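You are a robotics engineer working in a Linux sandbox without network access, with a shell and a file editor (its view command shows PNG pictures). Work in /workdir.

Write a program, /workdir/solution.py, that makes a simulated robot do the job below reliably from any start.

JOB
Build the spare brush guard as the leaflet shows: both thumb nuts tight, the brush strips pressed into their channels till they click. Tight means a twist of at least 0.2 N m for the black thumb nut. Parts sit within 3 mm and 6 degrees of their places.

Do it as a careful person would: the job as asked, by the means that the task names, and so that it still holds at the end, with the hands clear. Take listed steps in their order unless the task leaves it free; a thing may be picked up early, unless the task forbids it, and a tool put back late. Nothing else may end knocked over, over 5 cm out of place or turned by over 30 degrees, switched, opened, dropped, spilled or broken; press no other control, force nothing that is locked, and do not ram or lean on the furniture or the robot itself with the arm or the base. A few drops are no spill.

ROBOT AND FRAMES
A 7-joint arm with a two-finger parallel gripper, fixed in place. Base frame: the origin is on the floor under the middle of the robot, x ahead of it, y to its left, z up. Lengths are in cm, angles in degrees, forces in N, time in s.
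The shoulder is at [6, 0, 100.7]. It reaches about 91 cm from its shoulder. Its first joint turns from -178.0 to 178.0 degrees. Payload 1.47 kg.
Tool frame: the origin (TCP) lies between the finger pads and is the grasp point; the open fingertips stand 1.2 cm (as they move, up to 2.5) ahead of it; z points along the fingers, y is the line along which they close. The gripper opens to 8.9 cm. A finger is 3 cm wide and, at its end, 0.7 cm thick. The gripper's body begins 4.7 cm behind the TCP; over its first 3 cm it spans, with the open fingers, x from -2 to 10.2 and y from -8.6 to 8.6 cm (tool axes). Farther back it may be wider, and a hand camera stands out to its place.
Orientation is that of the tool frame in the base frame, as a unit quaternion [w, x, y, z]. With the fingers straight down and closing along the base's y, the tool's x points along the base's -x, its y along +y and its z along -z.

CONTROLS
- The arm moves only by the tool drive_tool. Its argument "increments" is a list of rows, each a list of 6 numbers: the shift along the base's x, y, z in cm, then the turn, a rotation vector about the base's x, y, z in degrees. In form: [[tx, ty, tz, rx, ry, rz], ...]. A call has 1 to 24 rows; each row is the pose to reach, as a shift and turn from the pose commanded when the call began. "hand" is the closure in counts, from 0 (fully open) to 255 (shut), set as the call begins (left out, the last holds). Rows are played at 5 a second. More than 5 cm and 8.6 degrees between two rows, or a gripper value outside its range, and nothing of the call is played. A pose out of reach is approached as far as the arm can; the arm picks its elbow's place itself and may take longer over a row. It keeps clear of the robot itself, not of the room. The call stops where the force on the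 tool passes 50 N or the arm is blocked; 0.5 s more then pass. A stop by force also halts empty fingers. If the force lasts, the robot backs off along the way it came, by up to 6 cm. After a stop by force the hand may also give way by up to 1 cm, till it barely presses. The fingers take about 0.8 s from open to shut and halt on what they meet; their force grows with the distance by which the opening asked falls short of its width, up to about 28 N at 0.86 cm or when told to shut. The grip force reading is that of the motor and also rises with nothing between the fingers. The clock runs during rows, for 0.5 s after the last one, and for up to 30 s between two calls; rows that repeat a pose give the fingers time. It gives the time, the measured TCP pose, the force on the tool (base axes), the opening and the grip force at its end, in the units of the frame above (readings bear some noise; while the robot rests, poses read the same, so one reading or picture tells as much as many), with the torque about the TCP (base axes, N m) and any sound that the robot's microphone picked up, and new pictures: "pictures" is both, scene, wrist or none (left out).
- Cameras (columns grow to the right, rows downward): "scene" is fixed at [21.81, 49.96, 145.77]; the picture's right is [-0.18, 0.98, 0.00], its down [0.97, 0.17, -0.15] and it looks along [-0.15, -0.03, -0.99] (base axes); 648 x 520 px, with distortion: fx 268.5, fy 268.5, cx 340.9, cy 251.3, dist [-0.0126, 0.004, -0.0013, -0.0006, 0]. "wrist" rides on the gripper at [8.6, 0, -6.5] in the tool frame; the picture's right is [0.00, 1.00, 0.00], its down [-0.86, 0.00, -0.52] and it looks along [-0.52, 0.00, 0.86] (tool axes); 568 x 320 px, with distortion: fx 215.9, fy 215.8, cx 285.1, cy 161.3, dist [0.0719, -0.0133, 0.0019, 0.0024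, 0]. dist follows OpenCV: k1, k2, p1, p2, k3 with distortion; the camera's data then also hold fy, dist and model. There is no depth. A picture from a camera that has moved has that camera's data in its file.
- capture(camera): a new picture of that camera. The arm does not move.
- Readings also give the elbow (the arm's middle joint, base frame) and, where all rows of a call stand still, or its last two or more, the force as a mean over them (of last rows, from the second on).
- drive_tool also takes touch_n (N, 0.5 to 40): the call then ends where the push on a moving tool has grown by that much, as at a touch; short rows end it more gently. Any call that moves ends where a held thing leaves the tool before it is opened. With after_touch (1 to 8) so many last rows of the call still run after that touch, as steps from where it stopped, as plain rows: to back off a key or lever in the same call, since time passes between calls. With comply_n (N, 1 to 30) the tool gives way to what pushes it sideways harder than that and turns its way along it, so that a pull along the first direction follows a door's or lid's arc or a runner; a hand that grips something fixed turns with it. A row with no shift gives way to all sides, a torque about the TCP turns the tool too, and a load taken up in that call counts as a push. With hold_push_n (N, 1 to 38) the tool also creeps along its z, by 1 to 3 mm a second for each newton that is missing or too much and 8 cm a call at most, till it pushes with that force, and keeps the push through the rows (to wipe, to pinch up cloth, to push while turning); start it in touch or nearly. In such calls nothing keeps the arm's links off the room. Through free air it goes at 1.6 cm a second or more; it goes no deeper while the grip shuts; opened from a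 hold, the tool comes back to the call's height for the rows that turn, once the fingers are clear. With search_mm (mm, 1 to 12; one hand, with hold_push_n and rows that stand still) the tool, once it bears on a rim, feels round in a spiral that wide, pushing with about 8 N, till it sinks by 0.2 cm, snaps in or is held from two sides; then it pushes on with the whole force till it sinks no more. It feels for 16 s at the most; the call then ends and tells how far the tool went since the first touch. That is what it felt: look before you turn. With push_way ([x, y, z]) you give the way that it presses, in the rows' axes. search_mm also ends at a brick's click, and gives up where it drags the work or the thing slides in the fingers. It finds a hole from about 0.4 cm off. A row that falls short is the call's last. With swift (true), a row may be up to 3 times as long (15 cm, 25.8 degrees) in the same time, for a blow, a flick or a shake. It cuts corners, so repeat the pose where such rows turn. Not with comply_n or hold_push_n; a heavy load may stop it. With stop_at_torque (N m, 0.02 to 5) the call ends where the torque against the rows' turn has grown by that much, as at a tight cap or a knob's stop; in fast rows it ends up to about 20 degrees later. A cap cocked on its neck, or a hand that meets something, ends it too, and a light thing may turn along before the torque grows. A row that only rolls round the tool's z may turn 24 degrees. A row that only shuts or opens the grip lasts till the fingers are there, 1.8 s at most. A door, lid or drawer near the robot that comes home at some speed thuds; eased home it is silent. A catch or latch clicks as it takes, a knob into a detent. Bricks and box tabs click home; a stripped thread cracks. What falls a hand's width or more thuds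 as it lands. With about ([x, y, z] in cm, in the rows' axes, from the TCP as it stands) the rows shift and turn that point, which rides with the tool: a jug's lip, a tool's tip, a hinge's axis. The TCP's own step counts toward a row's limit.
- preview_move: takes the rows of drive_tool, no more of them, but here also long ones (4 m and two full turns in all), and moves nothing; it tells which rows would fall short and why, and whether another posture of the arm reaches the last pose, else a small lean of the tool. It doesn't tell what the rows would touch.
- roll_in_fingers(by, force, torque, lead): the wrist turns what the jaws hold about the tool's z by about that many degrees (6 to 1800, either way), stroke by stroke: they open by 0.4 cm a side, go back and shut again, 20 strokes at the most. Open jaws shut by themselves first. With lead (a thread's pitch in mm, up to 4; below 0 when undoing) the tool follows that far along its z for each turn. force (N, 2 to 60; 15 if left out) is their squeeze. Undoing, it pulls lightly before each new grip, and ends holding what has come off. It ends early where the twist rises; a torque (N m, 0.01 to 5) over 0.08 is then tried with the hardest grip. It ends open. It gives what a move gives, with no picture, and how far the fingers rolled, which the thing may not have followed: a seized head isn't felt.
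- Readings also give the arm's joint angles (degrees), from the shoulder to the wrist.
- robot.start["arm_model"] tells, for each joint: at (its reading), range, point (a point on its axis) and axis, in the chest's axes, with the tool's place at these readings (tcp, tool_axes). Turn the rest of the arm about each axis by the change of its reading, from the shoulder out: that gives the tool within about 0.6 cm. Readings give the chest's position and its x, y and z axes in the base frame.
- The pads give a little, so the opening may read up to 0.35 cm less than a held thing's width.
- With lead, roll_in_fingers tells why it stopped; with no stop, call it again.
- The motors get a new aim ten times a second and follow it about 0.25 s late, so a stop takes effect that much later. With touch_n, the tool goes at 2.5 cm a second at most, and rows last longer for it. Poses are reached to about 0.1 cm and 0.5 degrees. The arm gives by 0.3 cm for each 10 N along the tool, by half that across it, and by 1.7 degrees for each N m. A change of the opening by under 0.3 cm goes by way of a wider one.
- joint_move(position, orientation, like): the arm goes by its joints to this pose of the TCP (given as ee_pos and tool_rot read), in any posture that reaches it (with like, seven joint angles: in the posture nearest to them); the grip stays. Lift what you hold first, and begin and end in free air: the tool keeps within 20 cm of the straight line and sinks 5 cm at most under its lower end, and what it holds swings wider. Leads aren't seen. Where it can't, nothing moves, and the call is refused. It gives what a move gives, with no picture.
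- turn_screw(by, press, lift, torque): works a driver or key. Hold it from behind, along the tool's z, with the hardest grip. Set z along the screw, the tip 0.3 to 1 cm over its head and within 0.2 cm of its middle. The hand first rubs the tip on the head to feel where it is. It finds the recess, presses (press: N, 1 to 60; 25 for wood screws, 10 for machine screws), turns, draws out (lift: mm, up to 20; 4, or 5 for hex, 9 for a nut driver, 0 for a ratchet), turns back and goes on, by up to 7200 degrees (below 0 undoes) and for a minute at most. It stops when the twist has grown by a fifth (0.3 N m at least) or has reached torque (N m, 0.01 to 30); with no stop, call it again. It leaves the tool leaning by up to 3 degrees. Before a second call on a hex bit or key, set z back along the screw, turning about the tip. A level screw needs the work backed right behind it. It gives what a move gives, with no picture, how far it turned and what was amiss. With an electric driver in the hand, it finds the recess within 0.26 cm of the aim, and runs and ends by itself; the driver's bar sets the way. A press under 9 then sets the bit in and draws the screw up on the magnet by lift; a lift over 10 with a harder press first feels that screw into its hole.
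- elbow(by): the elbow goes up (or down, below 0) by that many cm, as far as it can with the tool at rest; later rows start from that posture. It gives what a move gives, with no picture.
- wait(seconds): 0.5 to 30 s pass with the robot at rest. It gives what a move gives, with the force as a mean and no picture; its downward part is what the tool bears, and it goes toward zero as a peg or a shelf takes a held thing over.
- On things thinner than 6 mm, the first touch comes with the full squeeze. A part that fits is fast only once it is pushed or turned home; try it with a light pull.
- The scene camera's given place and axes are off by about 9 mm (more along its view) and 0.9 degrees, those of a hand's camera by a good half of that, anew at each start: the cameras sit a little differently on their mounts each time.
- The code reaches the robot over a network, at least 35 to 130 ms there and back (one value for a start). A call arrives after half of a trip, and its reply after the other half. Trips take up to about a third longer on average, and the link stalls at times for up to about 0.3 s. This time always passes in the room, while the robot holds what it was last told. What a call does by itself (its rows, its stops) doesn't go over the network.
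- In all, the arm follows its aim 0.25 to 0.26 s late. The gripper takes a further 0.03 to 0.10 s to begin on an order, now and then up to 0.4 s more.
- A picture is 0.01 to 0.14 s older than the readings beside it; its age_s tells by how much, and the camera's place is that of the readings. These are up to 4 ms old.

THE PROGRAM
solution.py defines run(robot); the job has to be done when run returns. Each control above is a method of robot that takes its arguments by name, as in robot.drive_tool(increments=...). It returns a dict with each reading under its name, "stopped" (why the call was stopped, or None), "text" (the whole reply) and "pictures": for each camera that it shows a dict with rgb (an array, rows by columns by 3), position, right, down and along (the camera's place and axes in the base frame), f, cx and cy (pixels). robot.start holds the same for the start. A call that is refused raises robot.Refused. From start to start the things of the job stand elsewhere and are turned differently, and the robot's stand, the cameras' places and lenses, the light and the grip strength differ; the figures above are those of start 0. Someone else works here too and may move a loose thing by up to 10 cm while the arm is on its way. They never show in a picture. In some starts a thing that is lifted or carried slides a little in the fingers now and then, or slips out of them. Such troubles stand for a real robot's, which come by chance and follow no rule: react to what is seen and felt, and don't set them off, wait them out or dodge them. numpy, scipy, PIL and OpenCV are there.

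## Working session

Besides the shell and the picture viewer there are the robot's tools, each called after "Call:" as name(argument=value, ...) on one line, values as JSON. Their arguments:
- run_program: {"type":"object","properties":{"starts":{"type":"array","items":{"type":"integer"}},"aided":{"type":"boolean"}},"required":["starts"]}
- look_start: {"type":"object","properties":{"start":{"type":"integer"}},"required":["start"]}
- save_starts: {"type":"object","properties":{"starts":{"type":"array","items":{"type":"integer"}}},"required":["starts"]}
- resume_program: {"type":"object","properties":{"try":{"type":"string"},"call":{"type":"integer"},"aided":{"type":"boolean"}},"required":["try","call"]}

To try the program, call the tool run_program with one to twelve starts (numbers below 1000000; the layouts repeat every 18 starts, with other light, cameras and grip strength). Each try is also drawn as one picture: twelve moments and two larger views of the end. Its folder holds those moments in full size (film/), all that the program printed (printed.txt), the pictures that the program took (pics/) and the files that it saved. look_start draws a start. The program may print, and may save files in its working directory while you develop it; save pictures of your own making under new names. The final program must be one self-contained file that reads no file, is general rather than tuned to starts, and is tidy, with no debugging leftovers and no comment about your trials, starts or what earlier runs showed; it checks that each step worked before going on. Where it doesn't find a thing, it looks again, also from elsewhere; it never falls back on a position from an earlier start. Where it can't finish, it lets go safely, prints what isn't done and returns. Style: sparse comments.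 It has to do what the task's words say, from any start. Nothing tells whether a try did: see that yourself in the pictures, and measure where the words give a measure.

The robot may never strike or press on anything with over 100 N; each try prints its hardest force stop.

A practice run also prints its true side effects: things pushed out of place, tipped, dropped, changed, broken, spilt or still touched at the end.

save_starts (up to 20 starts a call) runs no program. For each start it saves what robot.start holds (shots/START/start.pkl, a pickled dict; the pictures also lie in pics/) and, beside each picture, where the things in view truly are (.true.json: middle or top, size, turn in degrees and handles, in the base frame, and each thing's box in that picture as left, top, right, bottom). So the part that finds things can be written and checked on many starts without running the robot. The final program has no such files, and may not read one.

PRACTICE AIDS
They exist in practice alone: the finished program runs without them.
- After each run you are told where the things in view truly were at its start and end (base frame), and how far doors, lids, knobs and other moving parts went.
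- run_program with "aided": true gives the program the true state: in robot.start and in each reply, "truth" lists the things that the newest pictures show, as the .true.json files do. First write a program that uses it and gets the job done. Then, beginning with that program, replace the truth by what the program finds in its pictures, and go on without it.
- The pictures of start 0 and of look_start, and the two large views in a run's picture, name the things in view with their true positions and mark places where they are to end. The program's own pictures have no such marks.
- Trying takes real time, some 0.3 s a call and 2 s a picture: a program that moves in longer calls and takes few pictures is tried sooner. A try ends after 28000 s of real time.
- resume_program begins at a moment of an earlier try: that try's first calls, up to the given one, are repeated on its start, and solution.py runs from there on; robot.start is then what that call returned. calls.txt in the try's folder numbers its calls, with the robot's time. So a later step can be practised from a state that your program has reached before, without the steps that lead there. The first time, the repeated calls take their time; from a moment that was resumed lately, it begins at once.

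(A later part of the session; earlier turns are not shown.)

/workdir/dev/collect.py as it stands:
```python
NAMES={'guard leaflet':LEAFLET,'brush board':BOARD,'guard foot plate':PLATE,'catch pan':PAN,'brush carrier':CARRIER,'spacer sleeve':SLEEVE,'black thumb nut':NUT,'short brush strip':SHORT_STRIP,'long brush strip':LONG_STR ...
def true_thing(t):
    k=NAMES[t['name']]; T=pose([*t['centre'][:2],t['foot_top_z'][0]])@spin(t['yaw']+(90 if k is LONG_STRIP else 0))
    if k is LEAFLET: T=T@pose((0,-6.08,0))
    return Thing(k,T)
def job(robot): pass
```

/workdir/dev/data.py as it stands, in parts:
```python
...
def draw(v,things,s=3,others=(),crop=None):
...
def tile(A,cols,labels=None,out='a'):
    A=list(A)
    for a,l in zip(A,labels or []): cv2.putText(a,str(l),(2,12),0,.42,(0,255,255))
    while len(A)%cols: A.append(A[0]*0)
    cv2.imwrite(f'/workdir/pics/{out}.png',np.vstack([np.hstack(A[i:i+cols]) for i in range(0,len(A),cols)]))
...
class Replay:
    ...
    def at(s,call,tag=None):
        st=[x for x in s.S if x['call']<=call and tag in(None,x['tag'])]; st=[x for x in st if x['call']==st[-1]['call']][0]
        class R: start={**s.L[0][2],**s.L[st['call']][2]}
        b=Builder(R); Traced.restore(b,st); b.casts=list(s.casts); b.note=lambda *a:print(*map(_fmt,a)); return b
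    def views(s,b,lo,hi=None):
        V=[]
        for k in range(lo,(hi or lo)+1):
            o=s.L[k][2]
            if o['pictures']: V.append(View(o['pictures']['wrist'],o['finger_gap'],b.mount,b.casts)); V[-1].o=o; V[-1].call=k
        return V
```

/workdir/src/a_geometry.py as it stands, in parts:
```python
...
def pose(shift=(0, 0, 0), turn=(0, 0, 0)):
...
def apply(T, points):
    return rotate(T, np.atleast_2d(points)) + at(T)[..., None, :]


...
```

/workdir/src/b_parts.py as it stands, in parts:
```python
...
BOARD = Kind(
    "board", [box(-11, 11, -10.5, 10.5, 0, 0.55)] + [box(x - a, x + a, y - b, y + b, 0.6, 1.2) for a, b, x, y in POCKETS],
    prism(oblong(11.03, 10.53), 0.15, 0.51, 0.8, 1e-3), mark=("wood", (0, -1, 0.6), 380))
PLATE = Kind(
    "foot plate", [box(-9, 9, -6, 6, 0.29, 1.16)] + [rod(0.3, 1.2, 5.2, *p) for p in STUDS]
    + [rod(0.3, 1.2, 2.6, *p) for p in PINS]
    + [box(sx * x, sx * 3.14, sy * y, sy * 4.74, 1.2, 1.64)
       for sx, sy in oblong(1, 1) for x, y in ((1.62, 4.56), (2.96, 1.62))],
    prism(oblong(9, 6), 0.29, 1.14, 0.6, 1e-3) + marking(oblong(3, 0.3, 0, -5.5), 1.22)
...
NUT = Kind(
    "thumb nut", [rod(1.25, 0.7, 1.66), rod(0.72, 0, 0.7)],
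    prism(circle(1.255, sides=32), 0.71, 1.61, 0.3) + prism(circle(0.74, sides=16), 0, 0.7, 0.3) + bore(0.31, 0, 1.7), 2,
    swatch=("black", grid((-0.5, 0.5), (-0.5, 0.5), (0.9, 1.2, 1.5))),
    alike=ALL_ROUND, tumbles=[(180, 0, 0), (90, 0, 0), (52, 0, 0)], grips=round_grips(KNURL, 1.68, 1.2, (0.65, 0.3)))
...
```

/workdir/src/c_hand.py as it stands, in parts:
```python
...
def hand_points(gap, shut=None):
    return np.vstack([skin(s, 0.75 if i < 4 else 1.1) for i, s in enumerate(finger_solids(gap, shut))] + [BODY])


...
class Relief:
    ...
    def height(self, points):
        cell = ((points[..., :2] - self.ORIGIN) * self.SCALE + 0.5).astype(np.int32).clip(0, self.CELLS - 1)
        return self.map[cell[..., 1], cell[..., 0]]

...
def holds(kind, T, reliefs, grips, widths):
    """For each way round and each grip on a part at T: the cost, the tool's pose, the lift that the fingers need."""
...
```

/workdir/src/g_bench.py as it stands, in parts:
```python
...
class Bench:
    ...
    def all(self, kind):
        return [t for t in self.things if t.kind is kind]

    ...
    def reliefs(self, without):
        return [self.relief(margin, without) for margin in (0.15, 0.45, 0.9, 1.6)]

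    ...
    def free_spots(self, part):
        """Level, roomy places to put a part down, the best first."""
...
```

Call:
run_program(starts=[69,70,71,72,73,74,75,76,77,78,79,80])

```text
start 69: the program ran to its end; ended at 778 s after 441 calls; force stops 0; side effects: none; picture: runs/032_start69/film.png
truly, at the start (base frame, cm): guard foot plate middle [45.7, 49.2, 76.6], turned -53.0 degrees; catch pan middle [30.8, 42.8, 74.8], turned -155.0 degrees; spacer sleeve middle [43.3, 22.7, 74.9], turned 133.0 degrees; spacer sleeve middle [60.2, 43.6, 75.0], turned -89.0 degrees; spacer sleeve middle [41.4, 34.4, 75.0], turned -138.0 degrees; spacer sleeve middle [67.3, 34.6, 75.0], turned 133.0 degrees; brush carrier middle [27.2, 62.7, 74.7], turned -55.0 degrees; black thumb nut middle [75.0, 33.5, 74.8], turned -124.0 degrees; black thumb nut middle [35.1, 32.0, 74.8], turned -50.0 degrees; long brush strip middle [59.6, 34.9, 77.9], turned -134.0 degrees; short brush strip middle [54.9, 32.1, 77.9], turned -44.0 degrees; short brush strip middle [62.8, 24.5, 77.9], turned -44.0 degrees; brush board middle [57.1, 26.5, 74.6], turned -44.0 degrees
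truly, at the end (base frame, cm): guard foot plate middle [45.6, 49.1, 76.6], turned -53.0 degrees; catch pan middle [45.6, 49.1, 76.0], turned 127.0 degrees; brush carrier middle [45.7, 49.1, 77.9], turned -53.0 degrees; black thumb nut middle [52.9, 46.0, 78.6], turned -121.0 degrees; black thumb nut middle [44.8, 56.9, 78.6], turned 68.0 degrees; long brush strip middle [43.4, 52.2, 81.2], turned -54.0 degrees; short brush strip middle [42.4, 46.6, 81.2], turned -53.0 degrees; short brush strip middle [49.0, 51.5, 81.2], turned -53.0 degrees; guard leaflet middle [59.1, 58.7, 88.7], turned -46.0 degrees; brush board middle [57.1, 26.5, 74.6], turned -44.0 degrees
truly, parts that move: sample box left lid wing turns from 90 (shut) to 0 (open) degrees: 0 at the start, 0 to 0 on the way, 0 at the end
26 t59  row 8: the held thing left the tool; the commanded pose is now
42 t85 catch pan is not where it was
54 t109  row 7: the held thing left the tool; the commanded pose is no
The brush guard is built.
real 772 cpu 35

start 70: the program ran to its end; ended at 539 s after 238 calls; force stops 0; side effects: none; picture: runs/032_start70/film.png
truly, at the start (base frame, cm): guard foot plate middle [35.7, 35.2, 76.6], turned -131.0 degrees; catch pan middle [9.5, 51.7, 74.8], turned -38.0 degrees; spacer sleeve middle [19.1, 35.2, 75.0], turned -38.0 degrees; spacer sleeve middle [58.3, 23.2, 75.6], turned 94.0 degrees; spacer sleeve middle [48.0, 7.2, 75.6], turned 172.0 degrees; spacer sleeve middle [67.8, 22.3, 75.0], turned 76.0 degrees; brush carrier middle [23.2, 55.8, 74.7], turned -47.0 degrees; black thumb nut middle [40.0, 14.1, 75.4], turned -82.0 degrees; black thumb nut middle [55.4, 6.7, 74.8], turned -111.0 degrees; long brush strip middle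 [50.4, 28.1, 77.9], turned -133.0 degrees; short brush strip middle [45.7, 25.3, 77.9], turned -43.0 degrees; short brush strip middle [53.7, 17.8, 77.9], turned -43.0 degrees; guard leaflet middle [44.8, 56.6, 88.7], turned -44.0 degrees
truly, at the end (base frame, cm): guard foot plate middle [35.7, 35.0, 76.6], turned -133.0 degrees; catch pan middle [35.6, 35.0, 76.0], turned 47.0 degrees; brush carrier middle [35.7, 34.9, 77.9], turned -132.0 degrees; black thumb nut middle [43.2, 37.3, 78.6], turned -127.0 degrees; black thumb nut middle [36.2, 25.3, 75.3], turned -130.0 degrees; long brush strip middle [50.4, 28.1, 77.9], turned -133.0 degrees; short brush strip middle [45.7, 25.3, 77.9], turned -43.0 degrees; short brush strip middle [53.7, 17.8, 77.9], turned -43.0 degrees; brush board middle [48.0, 19.7, 74.6], turned -43.0 degrees; connector middle [61.9, -13.8, 74.8], turned -57.0 degrees; moulded knob middle [70.0, -6.4, 74.8], turned -5.0 degrees
truly, parts that move: sample box left side turns from 90 (shut) to 0 (open) degrees: 0 at the start, 0 to 0 on the way, 0 at the end; sample box left lid wing turns from 90 (shut) to 0 (open) degrees: 0 at the start, 0 to 0 on the way, 0 at the end
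182 t382  row 19: the held thing left the tool; the commanded pose is 
195 t412 thumb nut lies where the fingers cannot get at it
201 t435 thumb nut lies where the fingers cannot get at it
207 t452 thumb nut lies where the fingers cannot get at it
213 t468 thumb nut lies where the fingers cannot get at it
219 t484 thumb nut lies where the fingers cannot get at it
225 t501 thumb nut lies where the fingers cannot get at it
231 t517 thumb nut lies where the fingers cannot get at it
237 t534 thumb nut lies where the fingers cannot get at it
Stopped, because the thumb nut lies where the fingers cannot get at it. Not done: thumb nut, long brush strip, short brush strip, short brush strip.
real 559 cpu 79

start 71: the program ran to its end; ended at 735 s after 400 calls; force stops 0; side effects: none; picture: runs/032_start71/film.png
truly, at the start (base frame, cm): guard foot plate middle [38.9, 48.4, 76.6], turned -38.0 degrees; catch pan middle [7.2, 59.6, 74.8], turned 100.0 degrees; spacer sleeve middle [55.0, 42.9, 75.0], turned -49.0 degrees; spacer sleeve middle [25.1, 37.4, 75.0], turned -10.0 degrees; spacer sleeve middle [46.1, 27.2, 75.6], turned 34.0 degrees; spacer sleeve middle [36.0, 35.6, 75.0], turned -173.0 degrees; brush carrier middle [23.0, 66.2, 74.7], turned -54.0 degrees; black thumb nut middle [22.7, 49.4, 74.8], turned -55.0 degrees; black thumb nut middle [61.9, 19.6, 74.8], turned -69.0 degrees; long brush strip middle [52.2, 35.9, 77.9], turned -135.0 degrees; short brush strip middle [47.4, 33.2, 77.9], turned -45.0 degrees; short brush strip middle [55.2, 25.5, 77.9], turned -45.0 degrees; brush board middle [49.5, 27.6, 74.6], turned -45.0 degrees
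truly, at the end (base frame, cm): guard foot plate middle [38.8, 48.2, 76.6], turned -39.0 degrees; catch pan middle [38.8, 48.2, 76.0], turned 142.0 degrees; brush carrier middle [38.7, 48.3, 77.9], turned -39.0 degrees; black thumb nut middle [36.1, 55.6, 78.6], turned 0.0 degrees; black thumb nut middle [46.6, 47.0, 78.6], turned -65.0 degrees; long brush strip middle [35.7, 50.7, 81.2], turned -39.0 degrees; short brush strip middle [36.2, 45.1, 81.2], turned -39.0 degrees; short brush strip middle [41.3, 51.4, 81.2], turned -39.0 degrees; guard leaflet middle [48.0, 62.1, 88.7], turned -45.0 degrees; brush board middle [49.5, 27.6, 74.6], turned -45.0 degrees
truly, parts that move: sample box left back ear turns from 90 (shut) to 0 (open) degrees: 0 at the start, 0 to 0 on the way, 0 at the end
The brush guard is built.
real 722 cpu 30

start 72: the program ran to its end; ended at 729 s after 382 calls; force stops 0; side effects: none; picture: runs/032_start72/film.png
truly, at the start (base frame, cm): guard foot plate middle [32.1, 41.3, 76.6], turned 9.0 degrees; catch pan middle [9.4, 49.8, 74.8], turned -11.0 degrees; spacer sleeve middle [63.1, 31.5, 75.0], turned -137.0 degrees; spacer sleeve middle [55.4, 9.8, 75.0], turned 133.0 degrees; spacer sleeve middle [62.2, 27.9, 74.9], turned 139.0 degrees; spacer sleeve middle [51.6, 11.5, 75.6], turned -25.0 degrees; brush carrier middle [18.2, 60.3, 74.7], turned -43.0 degrees; black thumb nut middle [32.7, 19.6, 74.8], turned -78.0 degrees; black thumb nut middle [43.2, 27.7, 75.4], turned -121.0 degrees; long brush strip middle [51.0, 32.5, 77.9], turned -133.0 degrees; short brush strip middle [46.3, 29.6, 77.9], turned -43.0 degrees; short brush strip middle [54.3, 22.1, 77.9], turned -43.0 degrees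; brush board middle [48.6, 24.0, 74.6], turned -43.0 degrees; guard leaflet middle [49.2, 54.3, 88.7], turned -44.0 degrees
truly, at the end (base frame, cm): guard foot plate middle [32.1, 41.3, 76.6], turned 9.0 degrees; catch pan middle [32.1, 41.3, 76.0], turned 9.0 degrees; brush carrier middle [32.1, 41.4, 77.9], turned 9.0 degrees; black thumb nut middle [24.7, 44.2, 78.6], turned -79.0 degrees; black thumb nut middle [38.2, 46.3, 78.6], turned 157.0 degrees; long brush strip middle [28.2, 40.8, 81.2], turned 9.0 degrees; short brush strip middle [32.7, 37.3, 81.2], turned 9.0 degrees; short brush strip middle [31.5, 45.4, 81.2], turned 9.0 degrees; guard leaflet middle [49.2, 54.3, 88.7], turned -44.0 degrees; brush board middle [48.6, 24.0, 74.6], turned -43.0 degrees
truly, parts that move: sample box left side turns from 90 (shut) to 0 (open) degrees: 0 at the start, 0 to 0 on the way, 0 at the end; sample box left front ear turns from 90 (shut) to 0 (open) degrees: -0 at the start, -0 to -0 on the way, -0 at the end; sample box left lid wing turns from 90 (shut) to 0 (open) degrees: 0 at the start, 0 to 0 on the way, 0 at the end
The brush guard is built.
real 714 cpu 40

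start 73: the program ran to its end; ended at 588 s after 283 calls; force stops 0; side effects: none; picture: runs/032_start73/film.png
truly, at the start (base frame, cm): guard foot plate middle [37.7, 35.2, 76.6], turned 28.0 degrees; catch pan middle [21.5, 46.8, 74.8], turned 66.0 degrees; spacer sleeve middle [66.8, 12.5, 75.0], turned 58.0 degrees; spacer sleeve middle [44.3, 51.1, 75.0], turned -157.0 degrees; spacer sleeve middle [64.0, 22.0, 75.6], turned -174.0 degrees; spacer sleeve middle [56.3, 9.9, 75.6], turned 86.0 degrees; brush carrier middle [31.9, 58.3, 74.7], turned -43.0 degrees; black thumb nut middle [40.9, 20.9, 75.4], turned 79.0 degrees; black thumb nut middle [53.9, 39.5, 74.8], turned -135.0 degrees; long brush strip middle [57.9, 29.2, 77.9], turned -135.0 degrees; short brush strip middle [53.1, 26.5, 77.9], turned -45.0 degrees; short brush strip middle [60.9, 18.8, 77.9], turned -45.0 degrees
truly, at the end (base frame, cm): guard foot plate middle [37.7, 35.1, 76.6], turned 28.0 degrees; catch pan middle [37.7, 35.2, 76.0], turned 28.0 degrees; brush carrier middle [37.8, 35.1, 77.9], turned 28.0 degrees; black thumb nut middle [29.8, 35.5, 78.6], turned 50.0 degrees; black thumb nut middle [41.9, 41.9, 78.6], turned -161.0 degrees; long brush strip middle [34.4, 33.3, 81.2], turned -152.0 degrees; short brush strip middle [39.7, 31.5, 81.2], turned 28.0 degrees; short brush strip middle [35.9, 38.7, 81.2], turned 28.0 degrees; brush board middle [55.3, 20.9, 74.6], turned -45.0 degrees; guard leaflet middle [54.3, 55.7, 88.7], turned -44.0 degrees
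truly, parts that move: sample box left side turns from 90 (shut) to 0 (open) degrees: 0 at the start, 0 to 0 on the way, 0 at the end; sample box left back ear turns from 90 (shut) to 0 (open) degrees: 0 at the start, 0 to 0 on the way, 0 at the end
The brush guard is built.
real 601 cpu 30

start 74: the program ran to its end; ended at 672 s after 362 calls; force stops 0; side effects: none; picture: runs/032_start74/film.png
truly, at the start (base frame, cm): guard foot plate middle [32.4, 52.3, 76.6], turned -45.0 degrees; catch pan middle [2.3, 63.7, 74.8], turned 140.0 degrees; spacer sleeve middle [13.7, 52.6, 75.0], turned 89.0 degrees; spacer sleeve middle [42.4, 39.7, 75.6], turned 36.0 degrees; spacer sleeve middle [46.6, 49.3, 75.0], turned -116.0 degrees; spacer sleeve middle [62.1, 32.9, 75.6], turned 166.0 degrees; brush carrier middle [16.2, 68.6, 74.7], turned 124.0 degrees; black thumb nut middle [23.0, 45.5, 74.8], turned -101.0 degrees; black thumb nut middle [29.8, 41.0, 74.8], turned 160.0 degrees; long brush strip middle [50.4, 38.9, 77.9], turned -128.0 degrees; short brush strip middle [45.9, 35.6, 77.9], turned -38.0 degrees; short brush strip middle [54.6, 28.9, 77.9], turned -38.0 degrees
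truly, at the end (base frame, cm): guard foot plate middle [32.4, 52.2, 76.6], turned -45.0 degrees; catch pan middle [32.4, 52.1, 76.0], turned 135.0 degrees; brush carrier middle [32.5, 52.2, 77.9], turned -45.0 degrees; black thumb nut middle [40.0, 50.2, 78.6], turned -53.0 degrees; black thumb nut middle [30.5, 59.9, 78.6], turned 162.0 degrees; long brush strip middle [29.7, 55.0, 81.2], turned -45.0 degrees; short brush strip middle [29.5, 49.3, 81.2], turned -45.0 degrees; short brush strip middle [35.4, 55.1, 81.2], turned -45.0 degrees; guard leaflet middle [46.6, 63.5, 88.7], turned -46.0 degrees; brush board middle [48.7, 30.2, 74.6], turned -38.0 degrees
The brush guard is built.
real 667 cpu 34

start 75: the program ran to its end; ended at 859 s after 416 calls; force stops 0; side effects: none; picture: runs/032_start75/film.png
truly, at the start (base frame, cm): guard foot plate middle [27.2, 46.5, 76.6], turned -122.0 degrees; catch pan middle [9.0, 49.9, 74.8], turned -74.0 degrees; spacer sleeve middle [45.6, 16.2, 75.6], turned -142.0 degrees; spacer sleeve middle [38.9, 26.3, 75.6], turned 109.0 degrees; spacer sleeve middle [33.5, 29.5, 75.0], turned -90.0 degrees; spacer sleeve middle [59.1, 33.4, 74.9], turned -49.0 degrees; brush carrier middle [14.2, 63.7, 74.7], turned -40.0 degrees; black thumb nut middle [20.7, 33.5, 74.8], turned 0.0 degrees; black thumb nut middle [43.2, 10.0, 74.8], turned 127.0 degrees; long brush strip middle [52.3, 33.6, 77.9], turned -136.0 degrees; short brush strip middle [47.4, 31.0, 77.9], turned -46.0 degrees; short brush strip middle [55.1, 23.1, 77.9], turned -46.0 degrees; brush board middle [49.5, 25.3, 74.6], turned -46.0 degrees; guard leaflet middle [46.4, 56.2, 88.7], turned -47.0 degrees
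truly, at the end (base frame, cm): guard foot plate middle [27.3, 46.5, 76.6], turned -122.0 degrees; catch pan middle [27.3, 46.5, 76.0], turned -122.0 degrees; brush carrier middle [27.4, 46.5, 77.9], turned -122.0 degrees; black thumb nut middle [27.1, 38.6, 78.6], turned -13.0 degrees; black thumb nut middle [34.3, 50.2, 78.6], turned 69.0 degrees; long brush strip middle [29.4, 49.8, 81.2], turned -122.0 degrees; short brush strip middle [23.9, 48.7, 81.2], turned 58.0 degrees; short brush strip middle [30.8, 44.4, 81.2], turned 58.0 degrees; guard leaflet middle [46.4, 56.2, 88.7], turned -47.0 degrees; brush board middle [49.5, 25.3, 74.6], turned -46.0 degrees
truly, parts that move: sample box left back ear turns from 90 (shut) to 0 (open) degrees: 0 at the start, 0 to 0 on the way, 0 at the end; sample box left side turns from 90 (shut) to 0 (open) degrees: 0 at the start, 0 to 0 on the way, 0 at the end; sample box left lid wing turns from 90 (shut) to 0 (open) degrees: 0 at the start, 0 to 0 on the way, 0 at the end
46 t94 spacer sleeve is not where it was
The brush guard is built.
real 796 cpu 89

start 76: the program ran to its end; ended at 684 s after 361 calls; force stops 0; side effects: none; picture: runs/032_start76/film.png
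truly, at the start (base frame, cm): guard foot plate middle [39.8, 38.1, 76.6], turned -140.0 degrees; catch pan middle [9.7, 52.3, 74.8], turned -57.0 degrees; spacer sleeve middle [21.8, 35.5, 75.0], turned 54.0 degrees; spacer sleeve middle [27.4, 28.3, 75.0], turned -3.0 degrees; spacer sleeve middle [23.0, 41.5, 75.0], turned 112.0 degrees; spacer sleeve middle [54.7, 7.1, 74.9], turned -137.0 degrees; brush carrier middle [23.3, 56.9, 74.7], turned 130.0 degrees; black thumb nut middle [58.0, 30.2, 74.8], turned 118.0 degrees; black thumb nut middle [41.2, 14.6, 75.4], turned -148.0 degrees; long brush strip middle [51.9, 28.3, 77.9], turned -133.0 degrees; short brush strip middle [47.2, 25.5, 77.9], turned -43.0 degrees; short brush strip middle [55.2, 17.9, 77.9], turned -43.0 degrees; guard leaflet middle [52.1, 51.2, 88.7], turned -46.0 degrees; brush board middle [49.5, 19.9, 74.6], turned -43.0 degrees
truly, at the end (base frame, cm): guard foot plate middle [39.8, 38.1, 76.6], turned -140.0 degrees; catch pan middle [39.8, 38.1, 76.0], turned 40.0 degrees; brush carrier middle [39.8, 38.2, 77.9], turned -140.0 degrees; black thumb nut middle [37.2, 30.6, 78.6], turned 169.0 degrees; black thumb nut middle [47.6, 39.4, 78.6], turned 145.0 degrees; long brush strip middle [42.8, 40.7, 81.2], turned -140.0 degrees; short brush strip middle [37.2, 41.3, 81.2], turned 40.0 degrees; short brush strip middle [42.5, 35.0, 81.2], turned 40.0 degrees; guard leaflet middle [52.1, 51.2, 88.7], turned -46.0 degrees; brush board middle [49.5, 19.9, 74.6], turned -43.0 degrees
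truly, parts that move: sample box left back ear turns from 90 (shut) to 0 (open) degrees: 0 at the start, 0 to 0 on the way, 0 at the end
The brush guard is built.
real 685 cpu 30

start 77: the program ran to its end; ended at 768 s after 460 calls; force stops 0; side effects: none; picture: runs/032_start77/film.png
truly, at the start (base frame, cm): guard foot plate middle [37.9, 55.2, 76.6], turned -63.0 degrees; catch pan middle [23.1, 46.0, 74.8], turned -45.0 degrees; spacer sleeve middle [71.8, 35.9, 75.0], turned -132.0 degrees; spacer sleeve middle [50.5, 48.4, 75.0], turned 112.0 degrees; spacer sleeve middle [47.0, 38.2, 75.0], turned 137.0 degrees; spacer sleeve middle [63.4, 16.1, 75.0], turned -110.0 degrees; brush carrier middle [23.6, 68.3, 74.7], turned 32.0 degrees; black thumb nut middle [37.0, 29.2, 74.8], turned 117.0 degrees; black thumb nut middle [31.0, 42.6, 74.8], turned 46.0 degrees; long brush strip middle [59.2, 35.9, 77.9], turned -135.0 degrees; short brush strip middle [54.4, 33.2, 77.9], turned -45.0 degrees; short brush strip middle [62.2, 25.5, 77.9], turned -45.0 degrees
truly, at the end (base frame, cm): guard foot plate middle [37.9, 55.1, 76.6], turned -64.0 degrees; catch pan middle [37.9, 55.1, 76.0], turned -63.0 degrees; spacer sleeve middle [37.3, 47.2, 76.2], turned -75.0 degrees; spacer sleeve middle [44.5, 50.8, 76.2], turned 149.0 degrees; brush carrier middle [37.8, 55.2, 77.9], turned -64.0 degrees; black thumb nut middle [44.5, 50.8, 78.6], turned 97.0 degrees; black thumb nut middle [38.4, 62.9, 78.6], turned 60.0 degrees; long brush strip middle [36.1, 58.7, 81.2], turned -64.0 degrees; short brush strip middle [34.1, 53.4, 81.2], turned -64.0 degrees; short brush strip middle [41.5, 57.0, 81.2], turned -64.0 degrees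; guard leaflet middle [59.1, 57.5, 88.7], turned -44.0 degrees; brush board middle [56.6, 27.6, 74.6], turned -45.0 degrees
truly, parts that move: sample box left back ear turns from 90 (shut) to 0 (open) degrees: 0 at the start, 0 to 0 on the way, 0 at the end; sample box left lid wing turns from 90 (shut) to 0 (open) degrees: 0 at the start, 0 to 0 on the way, 0 at the end
The brush guard is built.
real 781 cpu 27

start 78: the program ran to its end; ended at 761 s after 382 calls; force stops 0; side effects: none; picture: runs/032_start78/film.png
truly, at the start (base frame, cm): guard foot plate middle [33.8, 35.7, 76.6], turned 61.0 degrees; catch pan middle [12.2, 36.8, 74.8], turned 141.0 degrees; spacer sleeve middle [52.6, -2.1, 75.0], turned -75.0 degrees; spacer sleeve middle [42.4, 27.1, 75.0], turned -130.0 degrees; spacer sleeve middle [63.6, 16.6, 75.0], turned -90.0 degrees; spacer sleeve middle [19.7, 30.1, 75.0], turned -91.0 degrees; brush carrier middle [15.9, 52.7, 74.7], turned 119.0 degrees; black thumb nut middle [31.5, 13.5, 75.3], turned -134.0 degrees; black thumb nut middle [72.5, 16.9, 74.8], turned 1.0 degrees; long brush strip middle [50.7, 20.6, 77.9], turned -135.0 degrees; short brush strip middle [46.0, 17.9, 77.9], turned -45.0 degrees; short brush strip middle [53.8, 10.2, 77.9], turned -45.0 degrees
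truly, at the end (base frame, cm): guard foot plate middle [33.9, 35.5, 76.6], turned 61.0 degrees; catch pan middle [33.9, 35.6, 76.0], turned 61.0 degrees; brush carrier middle [33.9, 35.6, 77.9], turned 61.0 degrees; black thumb nut middle [33.6, 43.4, 78.6], turned 32.0 degrees; black thumb nut middle [27.1, 31.5, 78.6], turned -36.0 degrees; long brush strip middle [32.0, 32.2, 81.2], turned -119.0 degrees; short brush strip middle [30.3, 37.5, 81.2], turned 61.0 degrees; short brush strip middle [37.5, 33.6, 81.2], turned 61.0 degrees; guard leaflet middle [49.4, 46.6, 88.7], turned -45.0 degrees; brush board middle [48.1, 12.3, 74.6], turned -45.0 degrees
truly, parts that move: sample box left side turns from 90 (shut) to 0 (open) degrees: 0 at the start, 0 to 0 on the way, 0 at the end; sample box left lid wing turns from 90 (shut) to 0 (open) degrees: 0 at the start, 0 to 0 on the way, 0 at the end; sample box left back ear turns from 90 (shut) to 0 (open) degrees: 0 at the start, 0 to 0 on the way, 0 at the end
62 t120 spacer sleeve is not where it was
342 t675 short brush strip did not go home
The brush guard is built.
real 736 cpu 37

start 79: the program ran to its end; ended at 773 s after 392 calls; force stops 0; side effects: none; picture: runs/032_start79/film.png
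truly, at the start (base frame, cm): guard foot plate middle [35.3, 40.6, 76.6], turned -43.0 degrees; catch pan middle [15.0, 48.4, 74.8], turned 39.0 degrees; spacer sleeve middle [34.9, 27.3, 75.0], turned -157.0 degrees; spacer sleeve middle [51.3, 9.2, 75.6], turned 19.0 degrees; spacer sleeve middle [28.6, 27.7, 75.0], turned -124.0 degrees; spacer sleeve middle [48.4, 40.8, 75.0], turned -61.0 degrees; brush carrier middle [21.4, 60.3, 74.7], turned -54.0 degrees; black thumb nut middle [71.0, 25.4, 74.8], turned 30.0 degrees; black thumb nut middle [25.5, 35.5, 74.8], turned 70.0 degrees; long brush strip middle [52.2, 28.8, 77.9], turned -135.0 degrees; short brush strip middle [47.4, 26.2, 77.9], turned -45.0 degrees; short brush strip middle [55.2, 18.4, 77.9], turned -45.0 degrees; brush board middle [49.5, 20.5, 74.6], turned -45.0 degrees; guard leaflet middle [46.9, 55.2, 88.7], turned -45.0 degrees
truly, at the end (base frame, cm): guard foot plate middle [35.3, 40.5, 76.6], turned -43.0 degrees; catch pan middle [35.4, 40.5, 76.0], turned -43.0 degrees; brush carrier middle [35.3, 40.4, 77.9], turned -43.0 degrees; black thumb nut middle [43.0, 38.8, 78.6], turned 21.0 degrees; black thumb nut middle [33.1, 48.1, 78.6], turned 43.0 degrees; long brush strip middle [32.5, 43.1, 81.2], turned -43.0 degrees; short brush strip middle [32.5, 37.5, 81.2], turned -43.0 degrees; short brush strip middle [38.1, 43.4, 81.2], turned -43.0 degrees; guard leaflet middle [46.9, 55.2, 88.7], turned -45.0 degrees; brush board middle [49.5, 20.5, 74.6], turned -45.0 degrees
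truly, parts that move: sample box left back ear turns from 90 (shut) to 0 (open) degrees: 0 at the start, 0 to 0 on the way, 0 at the end
90 t183  row 13: the held thing left the tool; the commanded pose is n
104 t218  row 21: the held thing left the tool; the commanded pose is 
337 t657  row 13: the held thing left the tool; the commanded pose is 
350 t684  row 9: the held thing left the tool; the commanded pose is n
The brush guard is built.
real 736 cpu 53

start 80: the program ran to its end; ended at 618 s after 328 calls; force stops 0; side effects: none; picture: runs/032_start80/film.png
truly, at the start (base frame, cm): guard foot plate middle [45.1, 35.0, 76.6], turned 43.0 degrees; catch pan middle [26.5, 39.1, 74.8], turned 139.0 degrees; spacer sleeve middle [52.0, 23.8, 75.6], turned -50.0 degrees; spacer sleeve middle [47.2, 10.4, 75.0], turned 119.0 degrees; spacer sleeve middle [57.3, 11.6, 75.6], turned -39.0 degrees; spacer sleeve middle [52.9, 7.3, 75.0], turned -109.0 degrees; brush carrier middle [32.9, 53.2, 74.7], turned -45.0 degrees; black thumb nut middle [58.5, 32.9, 74.8], turned 88.0 degrees; black thumb nut middle [72.7, 25.8, 74.8], turned 19.0 degrees; long brush strip middle [62.8, 25.3, 77.9], turned -135.0 degrees; short brush strip middle [58.0, 22.6, 77.9], turned -45.0 degrees; short brush strip middle [65.8, 14.9, 77.9], turned -45.0 degrees; guard leaflet middle [55.7, 54.6, 88.7], turned -46.0 degrees
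truly, at the end (base frame, cm): guard foot plate middle [45.1, 35.0, 76.6], turned 43.0 degrees; catch pan middle [45.1, 34.9, 76.0], turned -137.0 degrees; brush carrier middle [45.1, 35.0, 77.9], turned 43.0 degrees; black thumb nut middle [37.4, 33.3, 78.6], turned 113.0 degrees; black thumb nut middle [47.4, 42.5, 78.6], turned -13.0 degrees; long brush strip middle [42.2, 32.4, 81.2], turned -137.0 degrees; short brush strip middle [47.9, 32.0, 81.2], turned 43.0 degrees; short brush strip middle [42.3, 38.0, 81.2], turned 43.0 degrees; guard leaflet middle [55.7, 54.6, 88.7], turned -46.0 degrees; brush board middle [60.2, 17.0, 74.6], turned -45.0 degrees
truly, parts that move: sample box left back ear turns from 90 (shut) to 0 (open) degrees: 0 at the start, 0 to 0 on the way, 0 at the end; sample box left side turns from 90 (shut) to 0 (open) degrees: 0 at the start, 0 to 0 on the way, 0 at the end
The brush guard is built.
real 618 cpu 29
```

```bash
cd /workdir/dev && cat show.py resume.py data.py | head -120; tail -40 ../runs/032_start70/notes.txt
```

```text
import pickle,sys,glob,numpy as np
from scipy.spatial.transform import Rotation as R
np.set_printoptions(precision=2,suppress=True,linewidth=200)
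d=glob.glob(f'/workdir/runs/*{sys.argv[1]}_start{sys.argv[2]}')[0]
L=pickle.load(open(d+'/log.pkl','rb'))
for rg in sys.argv[3:]:
  a,b=map(int,rg.split('-'))
  for i in range(a,min(b+1,len(L))):
    n,kw,o=L[i]; kw=dict(kw); inc=kw.pop('increments',None); kw.pop('push_way',0)
    print(i,f"t{o['time']:.1f}",n[:5] if inc is None else f'{len(inc)}x{np.round(inc[-1],1)[[2,5]]}',' '.join(f'{k[:5]}={v}' for k,v in kw.items()) if inc else '',o['ee_pos'],'F',o['ft_force'],'M',o['moment'],'g',o['finger_gap'],(o['stopped'] or '')[8:50],o.get('heard',''),o.get('the tool went since the first touch',''))
# python resume.py RUN START CALL [extra dev files]: builds solution.py that goes on from that state
import sys,pickle,glob,os
run,s,call=sys.argv[1:4]; d=glob.glob(f'/workdir/runs/*{run}_start{s}')[0]
st=[x for x in pickle.load(open(d+'/states.pkl','rb')) if x['call']==int(call)][-1]
s0=pickle.load(open(d+'/log.pkl','rb'))[0][2]; st['start']={k:s0[k] for k in('arm_model','chest position')}
open('/workdir/dev/res.py','w').write(f'RESUME = _pk.loads({pickle.dumps(st)!r})\n')
os.system('/workdir/build.sh dev/recorder.py dev/res.py '+' '.join('dev/'+f for f in sys.argv[4:])); print(d,st['tag'])
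import glob,pickle,sys,types
import numpy as np
np.set_printoptions(precision=2,suppress=True,linewidth=190)
for f in sorted(glob.glob('/workdir/src/[a-z]_*.py')): exec(compile(open(f).read(),f,'exec'))
exec(open('/workdir/dev/collect.py').read().split('def job')[0])
SETS={int(f.split('start')[1].split('/')[0]):f for f in sorted(glob.glob('/workdir/runs/01[2-4]_start*/log.pkl'))}
def load(i,mount=None):
    L=[];note=None
    for k,(_,_,o) in enumerate(pickle.load(open(SETS.get(i,i),'rb'))):
        note=o['note'] or note; o['call']=k
        if o['pictures']: o['note']=note; note=None; L.append(o)
    mount=np.eye(4) if mount is None else mount
    casts=[]; V=[View(o['pictures']['wrist'],o['finger_gap'],mount,casts) for o in L]
    T={}
    for o,v in zip(L,V):
        v.o=o
        for t in o.get('truth',[]):
            if t['name'] in NAMES and not any(k[0]==t['name'] and norm(np.subtract(k[1],t['centre']))<.5 for k in T):
                T[(t['name'],tuple(t['centre']))]=th=true_thing(t); th.true=t
    return V,list(T.values())
def draw(v,things,s=3,others=(),crop=None):
    im=cv2.resize((255*(v.rgb[...,::-1]/255)**.75).astype('uint8'),None,fx=s,fy=s,interpolation=cv2.INTER_CUBIC)
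    for t in things:
        P,uv,n,_=v.edges(t.kind,t.pose,[o for o in others if o is not t and o.kind is not LEAFLET])
        if not len(P): continue
        m=v.nearest_edges(uv,n,1.5)
        for p,d in zip(uv,m): cv2.circle(im,tuple(np.int32(((p+.5)*s-.5)*16)),14,(0,255,0) if abs(d)<.9 else (0,0,255),-1,cv2.LINE_AA,4)
    if crop:
        c=(v.project(things[0].middle)+.5)*s; im=cv2.warpAffine(im,np.array([[1,0,crop[0]//2-int(c[0])],[0,1,crop[1]//2-int(c[1])]],float),crop)
    return im
def tile(A,cols,labels=None,out='a'):
    A=list(A)
    for a,l in zip(A,labels or []): cv2.putText(a,str(l),(2,12),0,.42,(0,255,255))
    while len(A)%cols: A.append(A[0]*0)
    cv2.imwrite(f'/workdir/pics/{out}.png',np.vstack([np.hstack(A[i:i+cols]) for i in range(0,len(A),cols)]))
def err(t,T0): return np.r_[at(t.pose)-at(T0),turn_of(t.pose@inv(T0))[2]]
def loadcal(i):
    M=pickle.load(open('/workdir/data/mounts.pkl','rb'))[i]
    V,T=load(i,M[0])
    for t,P in zip(T,M[1]): t.pose=P
    return V,T
exec(open('/workdir/dev/recorder.py').read().split('RESUME = None')[0])
class Replay:
    def __init__(s,run,start):
        s.dir=glob.glob(f'/workdir/runs/*{run}_start{start}')[0]; s.L=pickle.load(open(s.dir+'/log.pkl','rb')); s.S=pickle.load(open(s.dir+'/states.pkl','rb')); s.casts=[colour_cast(np.float32(o['pictures']['wrist']['rgb'])) for _,_,o in s.L[1:40] if o['pictures']]
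    def at(s,call,tag=None):
        st=[x for x in s.S if x['call']<=call and tag in(None,x['tag'])]; st=[x for x in st if x['call']==st[-1]['call']][0]
        class R: start={**s.L[0][2],**s.L[st['call']][2]}
        b=Builder(R); Traced.restore(b,st); b.casts=list(s.casts); b.note=lambda *a:print(*map(_fmt,a)); return b
    def views(s,b,lo,hi=None):
        V=[]
        for k in range(lo,(hi or lo)+1):
            o=s.L[k][2]
            if o['pictures']: V.append(View(o['pictures']['wrist'],o['finger_gap'],b.mount,b.casts)); V[-1].o=o; V[-1].call=k
        return V
213 t468  there brush carrier True [0.   0.02] 0.87 230
213 t468  there board True [ 0.02 -0.  ] 0.96 194
213 t468  there long brush strip True [0. 0.] 0.32 104
213 t468  there short brush strip True [0. 0.] 0.39 118
213 t468  there short brush strip True [0. 0.] 0.62 66
213 t468  there thumb nut True [-0.01  0.01] 0.57 215
213 t468 fill 7
213 t468 plan thumb nut inf [ 34.54  26.67  75.25 -56.91 -69.72  50.78] stop None
213 t468 TROUBLE the thumb nut lies where the fingers cannot get at it
219 t484  there brush carrier True [0.01 0.01] 0.83 203
219 t484  there board True [-0.   -0.01] 0.95 195
219 t484  there long brush strip True [0. 0.] 0.42 85
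219 t484  there short brush strip True [0. 0.] 0.41 101
219 t484  there short brush strip True [0. 0.] 0.58 76
219 t484  there thumb nut True [ 0.01 -0.  ] 0.65 222
219 t484 fill 7
219 t484 plan thumb nut inf [ 34.52  26.63  75.25 -55.37 -70.95  52.03] stop None
219 t484 TROUBLE the thumb nut lies where the fingers cannot get at it
225 t501  there brush carrier True [ 0.01 -0.02] 0.80 173
225 t501  there board True [-0.01 -0.01] 0.95 206
225 t501  there short brush strip True [0. 0.] 0.38 63
225 t501  there short brush strip True [0. 0.] 0.73 92
225 t501  there thumb nut True [-0.01 -0.02] 0.54 184
225 t501 fill 7
225 t501 plan thumb nut inf [ 34.5   26.59  75.25 -54.7  -71.47  52.57] stop None
225 t501 TROUBLE the thumb nut lies where the fingers cannot get at it
231 t517  there brush carrier True [0.   0.01] 0.78 157
231 t517  there board True [0.01 0.  ] 0.92 210
231 t517  there short brush strip True [0. 0.] 0.34 64
231 t517  there short brush strip True [0. 0.] 0.53 91
231 t517 fill 7
231 t517 plan thumb nut inf [ 34.5   26.59  75.25 -54.7  -71.47  52.57] stop None
231 t517 TROUBLE the thumb nut lies where the fingers cannot get at it
237 t534  there brush carrier True [ 0.01 -0.01] 0.70 148
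237 t534  there board True [ 0.01 -0.02] 0.91 141
237 t534  there short brush strip True [0. 0.] 0.45 53
237 t534  there short brush strip True [0. 0.] 0.56 64
237 t534 fill 7
237 t534 plan thumb nut inf [ 34.5   26.59  75.25 -54.7  -71.47  52.57] stop None
237 t534 TROUBLE the thumb nut lies where the fingers cannot get at it
```

```bash
cd /workdir/dev && python show.py 32 70 180-201; grep -n "TROUBLE\|found\|plan" ../runs/032_start70/notes.txt | sed -n 1,40p
```

```text
180 t376.4 1x[0. 0.] hand=255 [55.43, 6.66, 77.11] F [0.0, -0.1, -0.2] M [0.0, 0.0, 0.01] g 2.47   
181 t377.4 2x[1.2 0. ]  [55.41, 6.68, 78.22] F [0.1, 0.3, 0.0] M [0.02, 0.04, 0.01] g 2.47   
182 t382.2 19x[5.4 1.2] pictu=wrist [34.1, 27.14, 83.67] F [-0.4, 0.6, 0.6] M [-0.01, -0.02, 0.01] g 0.0 in row 19: the held thing left the tool; t  
183 t383.4 1x[ 0. -0.] hand=155 [34.1, 27.14, 83.67] F [0.4, -0.3, -0.6] M [0.01, 0.01, 0.01] g 3.51   
184 t384.6 3x[ 2.9 -0. ]  [33.97, 27.08, 86.58] F [0.1, 0.1, -0.6] M [-0.01, -0.01, 0.0] g 3.51   
185 t386.8 8x[ 8.1 16.6] hand=0 pictu=wrist [31.55, 28.14, 94.68] F [-0.7, 0.2, 0.3] M [0.0, 0.03, 0.01] g 8.84   
186 t388.4 joint  [27.11, 24.02, 93.41] F [0.0, -1.0, -0.3] M [0.03, -0.01, 0.0] g 8.84   
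187 t389.1 1x[ 0. -0.] hand=0 pictu=wrist [27.14, 24.03, 93.42] F [0.2, 0.2, -0.2] M [0.03, -0.02, 0.01] g 8.84   
188 t392.4 joint  [35.0, 24.81, 94.7] F [0.6, -0.8, 0.5] M [0.02, -0.03, -0.01] g 8.84   
189 t393.2 1x[0. 0.] hand=0 pictu=wrist [34.99, 24.8, 94.7] F [-0.3, -0.6, 0.0] M [-0.01, 0.0, -0.02] g 8.84   
190 t403.7 joint  [32.71, 25.68, 94.68] F [1.0, 0.0, 0.0] M [0.0, -0.01, -0.01] g 8.84   
191 t404.5 1x[ 0. -0.] hand=0 pictu=wrist [32.72, 25.69, 94.67] F [0.1, 0.2, -0.1] M [-0.03, 0.03, 0.0] g 8.84   
192 t408.8 joint  [33.02, 14.06, 91.78] F [-0.4, 0.1, -0.1] M [-0.01, 0.01, -0.03] g 8.84   
193 t409.6 1x[ 0. -0.] hand=0 pictu=wrist [33.02, 14.07, 91.78] F [0.1, 0.7, 0.2] M [-0.02, 0.01, 0.04] g 8.84   
194 t411.2 joint  [35.66, 22.12, 94.68] F [0.3, 0.1, 0.3] M [-0.02, -0.04, -0.01] g 8.84   
195 t412.0 1x[0. 0.] hand=0 pictu=wrist [35.67, 22.1, 94.69] F [0.3, 0.2, 0.1] M [-0.02, 0.0, 0.01] g 8.84   
196 t426.8 joint  [33.6, 23.46, 94.66] F [-0.5, -0.3, 0.0] M [0.0, -0.01, 0.0] g 8.84   
197 t427.5 1x[0. 0.] hand=0 pictu=wrist [33.59, 23.46, 94.66] F [-0.2, 0.0, -0.1] M [-0.03, 0.01, 0.04] g 8.84   
198 t431.9 joint  [33.21, 11.84, 91.77] F [0.5, -0.6, -0.5] M [-0.01, -0.02, -0.02] g 8.84   
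199 t432.7 1x[ 0. -0.] hand=0 pictu=wrist [33.21, 11.85, 91.78] F [0.7, 0.7, 0.0] M [0.02, -0.01, -0.01] g 8.84   
200 t434.3 joint  [36.4, 19.74, 94.72] F [-0.8, 0.0, 0.7] M [0.01, 0.02, -0.01] g 8.84   
201 t435.1 1x[0. 0.] hand=0 pictu=wrist [36.4, 19.74, 94.72] F [-0.1, 0.0, -0.2] M [0.01, 0.0, -0.02] g 8.84   
2:20 t40 plan catch pan 0.31 [ 9.61 51.67 76.84 -0.    0.   51.38] stop None
11:38 t94 plan spacer sleeve 2.72 [67.84 22.26 76.9  -0.    0.   16.29] stop None
20:56 t130 plan spacer sleeve 2.70 [19.16 35.21 76.9  -0.    0.   73.94] stop None
29:72 t162 plan spacer sleeve 2.70 [48.07  7.17 77.45 -0.    0.   15.73] stop None
38:87 t191 plan spacer sleeve 2.70 [58.37 23.16 77.45 -0.    0.   15.28] stop None
47:103 t221 plan brush carrier 3.05 [ 20.18  53.03  77.28  -0.    -0.   132.85] stop None
56:118 t248 plan thumb nut 0.70 [40.06 14.1  77.59 -0.    0.   15.11] stop None
67:175 t367 plan thumb nut 0.73 [ 55.4    6.74  77.04   0.     0.   -43.75] stop None
70:182 t382 TROUBLE the arm was stopped on its way: stopped in row 19: the held thing left the tool; the commanded pose is now the measured one
80:195 t412 found thumb nut 0.59 [36.22 25.26 75.25] [-0.75  0.67  0.  ]
82:195 t412 plan thumb nut inf [ 34.58  26.74  75.25 -60.02 -67.07  48.18] stop None
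83:195 t412 TROUBLE the thumb nut lies where the fingers cannot get at it
91:201 t435 plan thumb nut inf [ 34.59  26.7   75.25 -59.04 -67.93  49.  ] stop None
92:201 t435 TROUBLE the thumb nut lies where the fingers cannot get at it
100:207 t452 plan thumb nut inf [ 34.54  26.65  75.25 -56.66 -69.93  50.98] stop None
101:207 t452 TROUBLE the thumb nut lies where the fingers cannot get at it
109:213 t468 plan thumb nut inf [ 34.54  26.67  75.25 -56.91 -69.72  50.78] stop None
110:213 t468 TROUBLE the thumb nut lies where the fingers cannot get at it
118:219 t484 plan thumb nut inf [ 34.52  26.63  75.25 -55.37 -70.95  52.03] stop None
119:219 t484 TROUBLE the thumb nut lies where the fingers cannot get at it
126:225 t501 plan thumb nut inf [ 34.5   26.59  75.25 -54.7  -71.47  52.57] stop None
127:225 t501 TROUBLE the thumb nut lies where the fingers cannot get at it
133:231 t517 plan thumb nut inf [ 34.5   26.59  75.25 -54.7  -71.47  52.57] stop None
134:231 t517 TROUBLE the thumb nut lies where the fingers cannot get at it
140:237 t534 plan thumb nut inf [ 34.5   26.59  75.25 -54.7  -71.47  52.57] stop None
141:237 t534 TROUBLE the thumb nut lies where the fingers cannot get at it
```

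```bash
cd /workdir/dev && cat > t40.py <<'E'
from data import *
R=Replay(32,70); b=R.at(195,'fill')
V=R.views(b,185,201)
nut=[t for t in b.things if t.kind is NUT and not t.seat][0]
print(nut.middle, nut.pose[:3,2], apply(inv(b.all(PLATE)[0].pose), nut.middle), apply(inv(b.all(BOARD)[0].pose), nut.middle))
tile([draw(v,[nut],4,b.things,(420,320)) for v in V[:6]],3,[v.call for v in V[:6]])
E
python t40.py; sed -n 68,83p ../runs/032_start70/notes.txt
```

```text
[36.22 25.26 75.25] [-0.75  0.67  0.  ] [[6.72 6.93 1.25]] [[-12.39  -3.94   1.25]]
178 t372  there thumb nut True [-0.01 -0.01] 0.84 62
181 t377 fill 7
182 t382 TROUBLE the arm was stopped on its way: stopped in row 19: the held thing left the tool; the commanded pose is now the measured one
189 t393  there brush carrier True [ 0.03 -0.01] 0.88 405
189 t393  there board True [-0.04  0.01] 0.96 148
189 t393  there short brush strip True [0. 0.] 0.62 105
189 t393 fill 7
195 t412  there brush carrier True [-0.02  0.02] 0.90 322
195 t412  there board True [ 0.   -0.02] 0.96 162
195 t412  there long brush strip True [0. 0.] 0.48 149
195 t412  there short brush strip True [0. 0.] 0.57 128
195 t412  there short brush strip True [0. 0.] 0.75 72
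195 t412 found thumb nut 0.59 [36.22 25.26 75.25] [-0.75  0.67  0.  ]
195 t412 fill 7
195 t412 plan thumb nut inf [ 34.58  26.74  75.25 -60.02 -67.07  48.18] stop None
195 t412 TROUBLE the thumb nut lies where the fingers cannot get at it
```

View /workdir/pics/a.png

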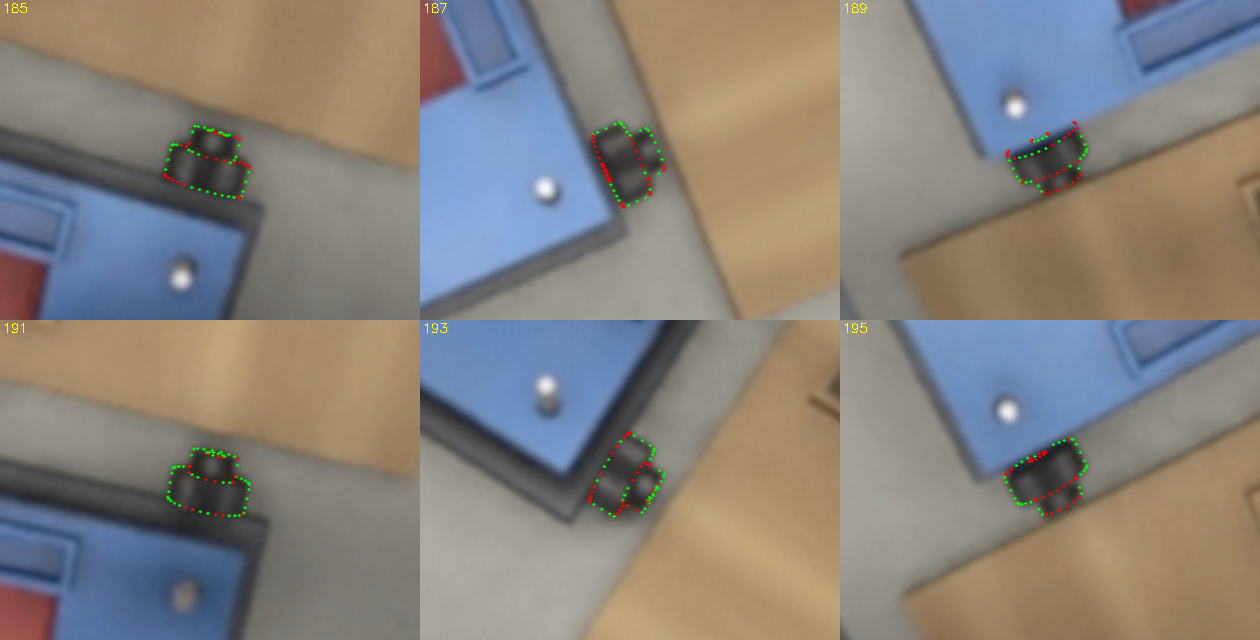

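```bash
cd /workdir/dev && cat > t41.py <<'E'
from data import *
R=Replay(32,70); b=R.at(195,'fill')
nut=[t for t in b.things if t.kind is NUT and not t.seat][0]
for t in b.things: print(t.kind.name,t.middle,t.pose[:3,2], t.seat is not None)
rel=b.reliefs(nut); k=NUT
cost,tools,lift=holds(k,nut.pose,rel,k.grips,k.widths)
ok=np.isfinite(cost)
idx=np.argwhere(ok); idx=idx[np.argsort(lift[ok])][:12]
P=inv(b.all(PLATE)[0].pose)
for i,j in idx:
    T=tools[i,j]; h=apply(T,hand_points(k.widths[j]+1,k.widths[j])); o=rel[0].height(h)-h[:,2]
    print(i,j,round(cost[i,j],1),round(lift[i,j],2),at(P@T),(P@T)[:3,2],apply(P,h[o.argmax()]),o.max())
print(b.free_spots(nut))
E
python t41.py
```

```text
leaflet [44.7  56.47 89.  ] [0. 0. 1.] False
wall behind the leaflet [ 65.51  78.07 119.  ] [0. 0. 1.] False
foot plate [35.67 34.9  76.74] [0. 0. 1.] False
board [47.97 19.69 74.6 ] [0. 0. 1.] False
brush carrier [35.67 34.9  77.9 ] [0. 0. 1.] True
catch pan [35.67 34.9  76.03] [0. 0. 1.] True
long brush strip [50.41 28.13 77.88] [0. 0. 1.] False
short brush strip [45.69 25.28 77.88] [0. 0. 1.] False
short brush strip [53.73 17.77 77.88] [0. 0. 1.] False
spacer sleeve [37.33 42.61 76.2 ] [0. 0. 1.] True
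thumb nut [43.22 37.19 78.63] [0. 0. 1.] True
spacer sleeve [34.01 27.18 76.2 ] [0. 0. 1.] True
spacer sleeve [43.22 37.19 76.2 ] [0. 0. 1.] True
spacer sleeve [28.13 32.6  76.2 ] [0. 0. 1.] True
thumb nut [36.22 25.26 75.25] [-0.75  0.67  0.  ] False
6 135 9.9 0.05 [6.71 7.97 3.45] [ 0.   -0.26 -0.97] [[9.18 8.81 0.66]] -0.10471314450639113
18 120 8.9 0.05 [6.71 7.97 3.45] [ 0.   -0.26 -0.97] [[4.21 8.74 0.66]] -0.10471314450639113
18 102 8.9 0.06 [6.71 7.36 3.74] [-0. -0. -1.] [[4.25 5.82 1.25]] -0.0925445556640625
6 117 9.2 0.06 [6.71 7.36 3.74] [-0. -0. -1.] [[8.59 5.88 1.25]] -0.0925445556640625
18 121 8.9 0.24 [6.71 7.92 3.26] [ 0.   -0.26 -0.97] [[4.21 8.69 0.46]] 0.0884720207514249
6 136 9.9 0.24 [6.71 7.92 3.26] [ 0.   -0.26 -0.97] [[9.18 8.76 0.46]] 0.0884720207514249
18 103 8.9 0.26 [6.71 7.36 3.54] [-0. -0. -1.] [[4.25 5.82 1.05]] 0.10745544433594034
6 118 9.2 0.26 [6.71 7.36 3.54] [-0. -0. -1.] [[8.59 5.88 1.05]] 0.10745544433594034
18 122 8.9 0.48 [6.71 7.86 3.02] [ 0.   -0.26 -0.97] [[4.21 8.63 0.22]] 0.3299534773236985
6 137 9.9 0.48 [6.71 7.86 3.02] [ 0.   -0.26 -0.97] [[9.18 8.69 0.22]] 0.3299534773236985
6 119 9.2 0.51 [6.71 7.36 3.29] [-0. -0. -1.] [[8.59 5.88 0.8 ]] 0.35745544433594034
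18 104 8.9 0.51 [6.71 7.36 3.29] [-0. -0. -1.] [[4.25 5.82 0.8 ]] 0.35745544433594034
[array([21.81, 49.42, 74.  ]), array([16.81, 50.42, 74.  ]), array([26.81, 47.42, 74.  ])]
```

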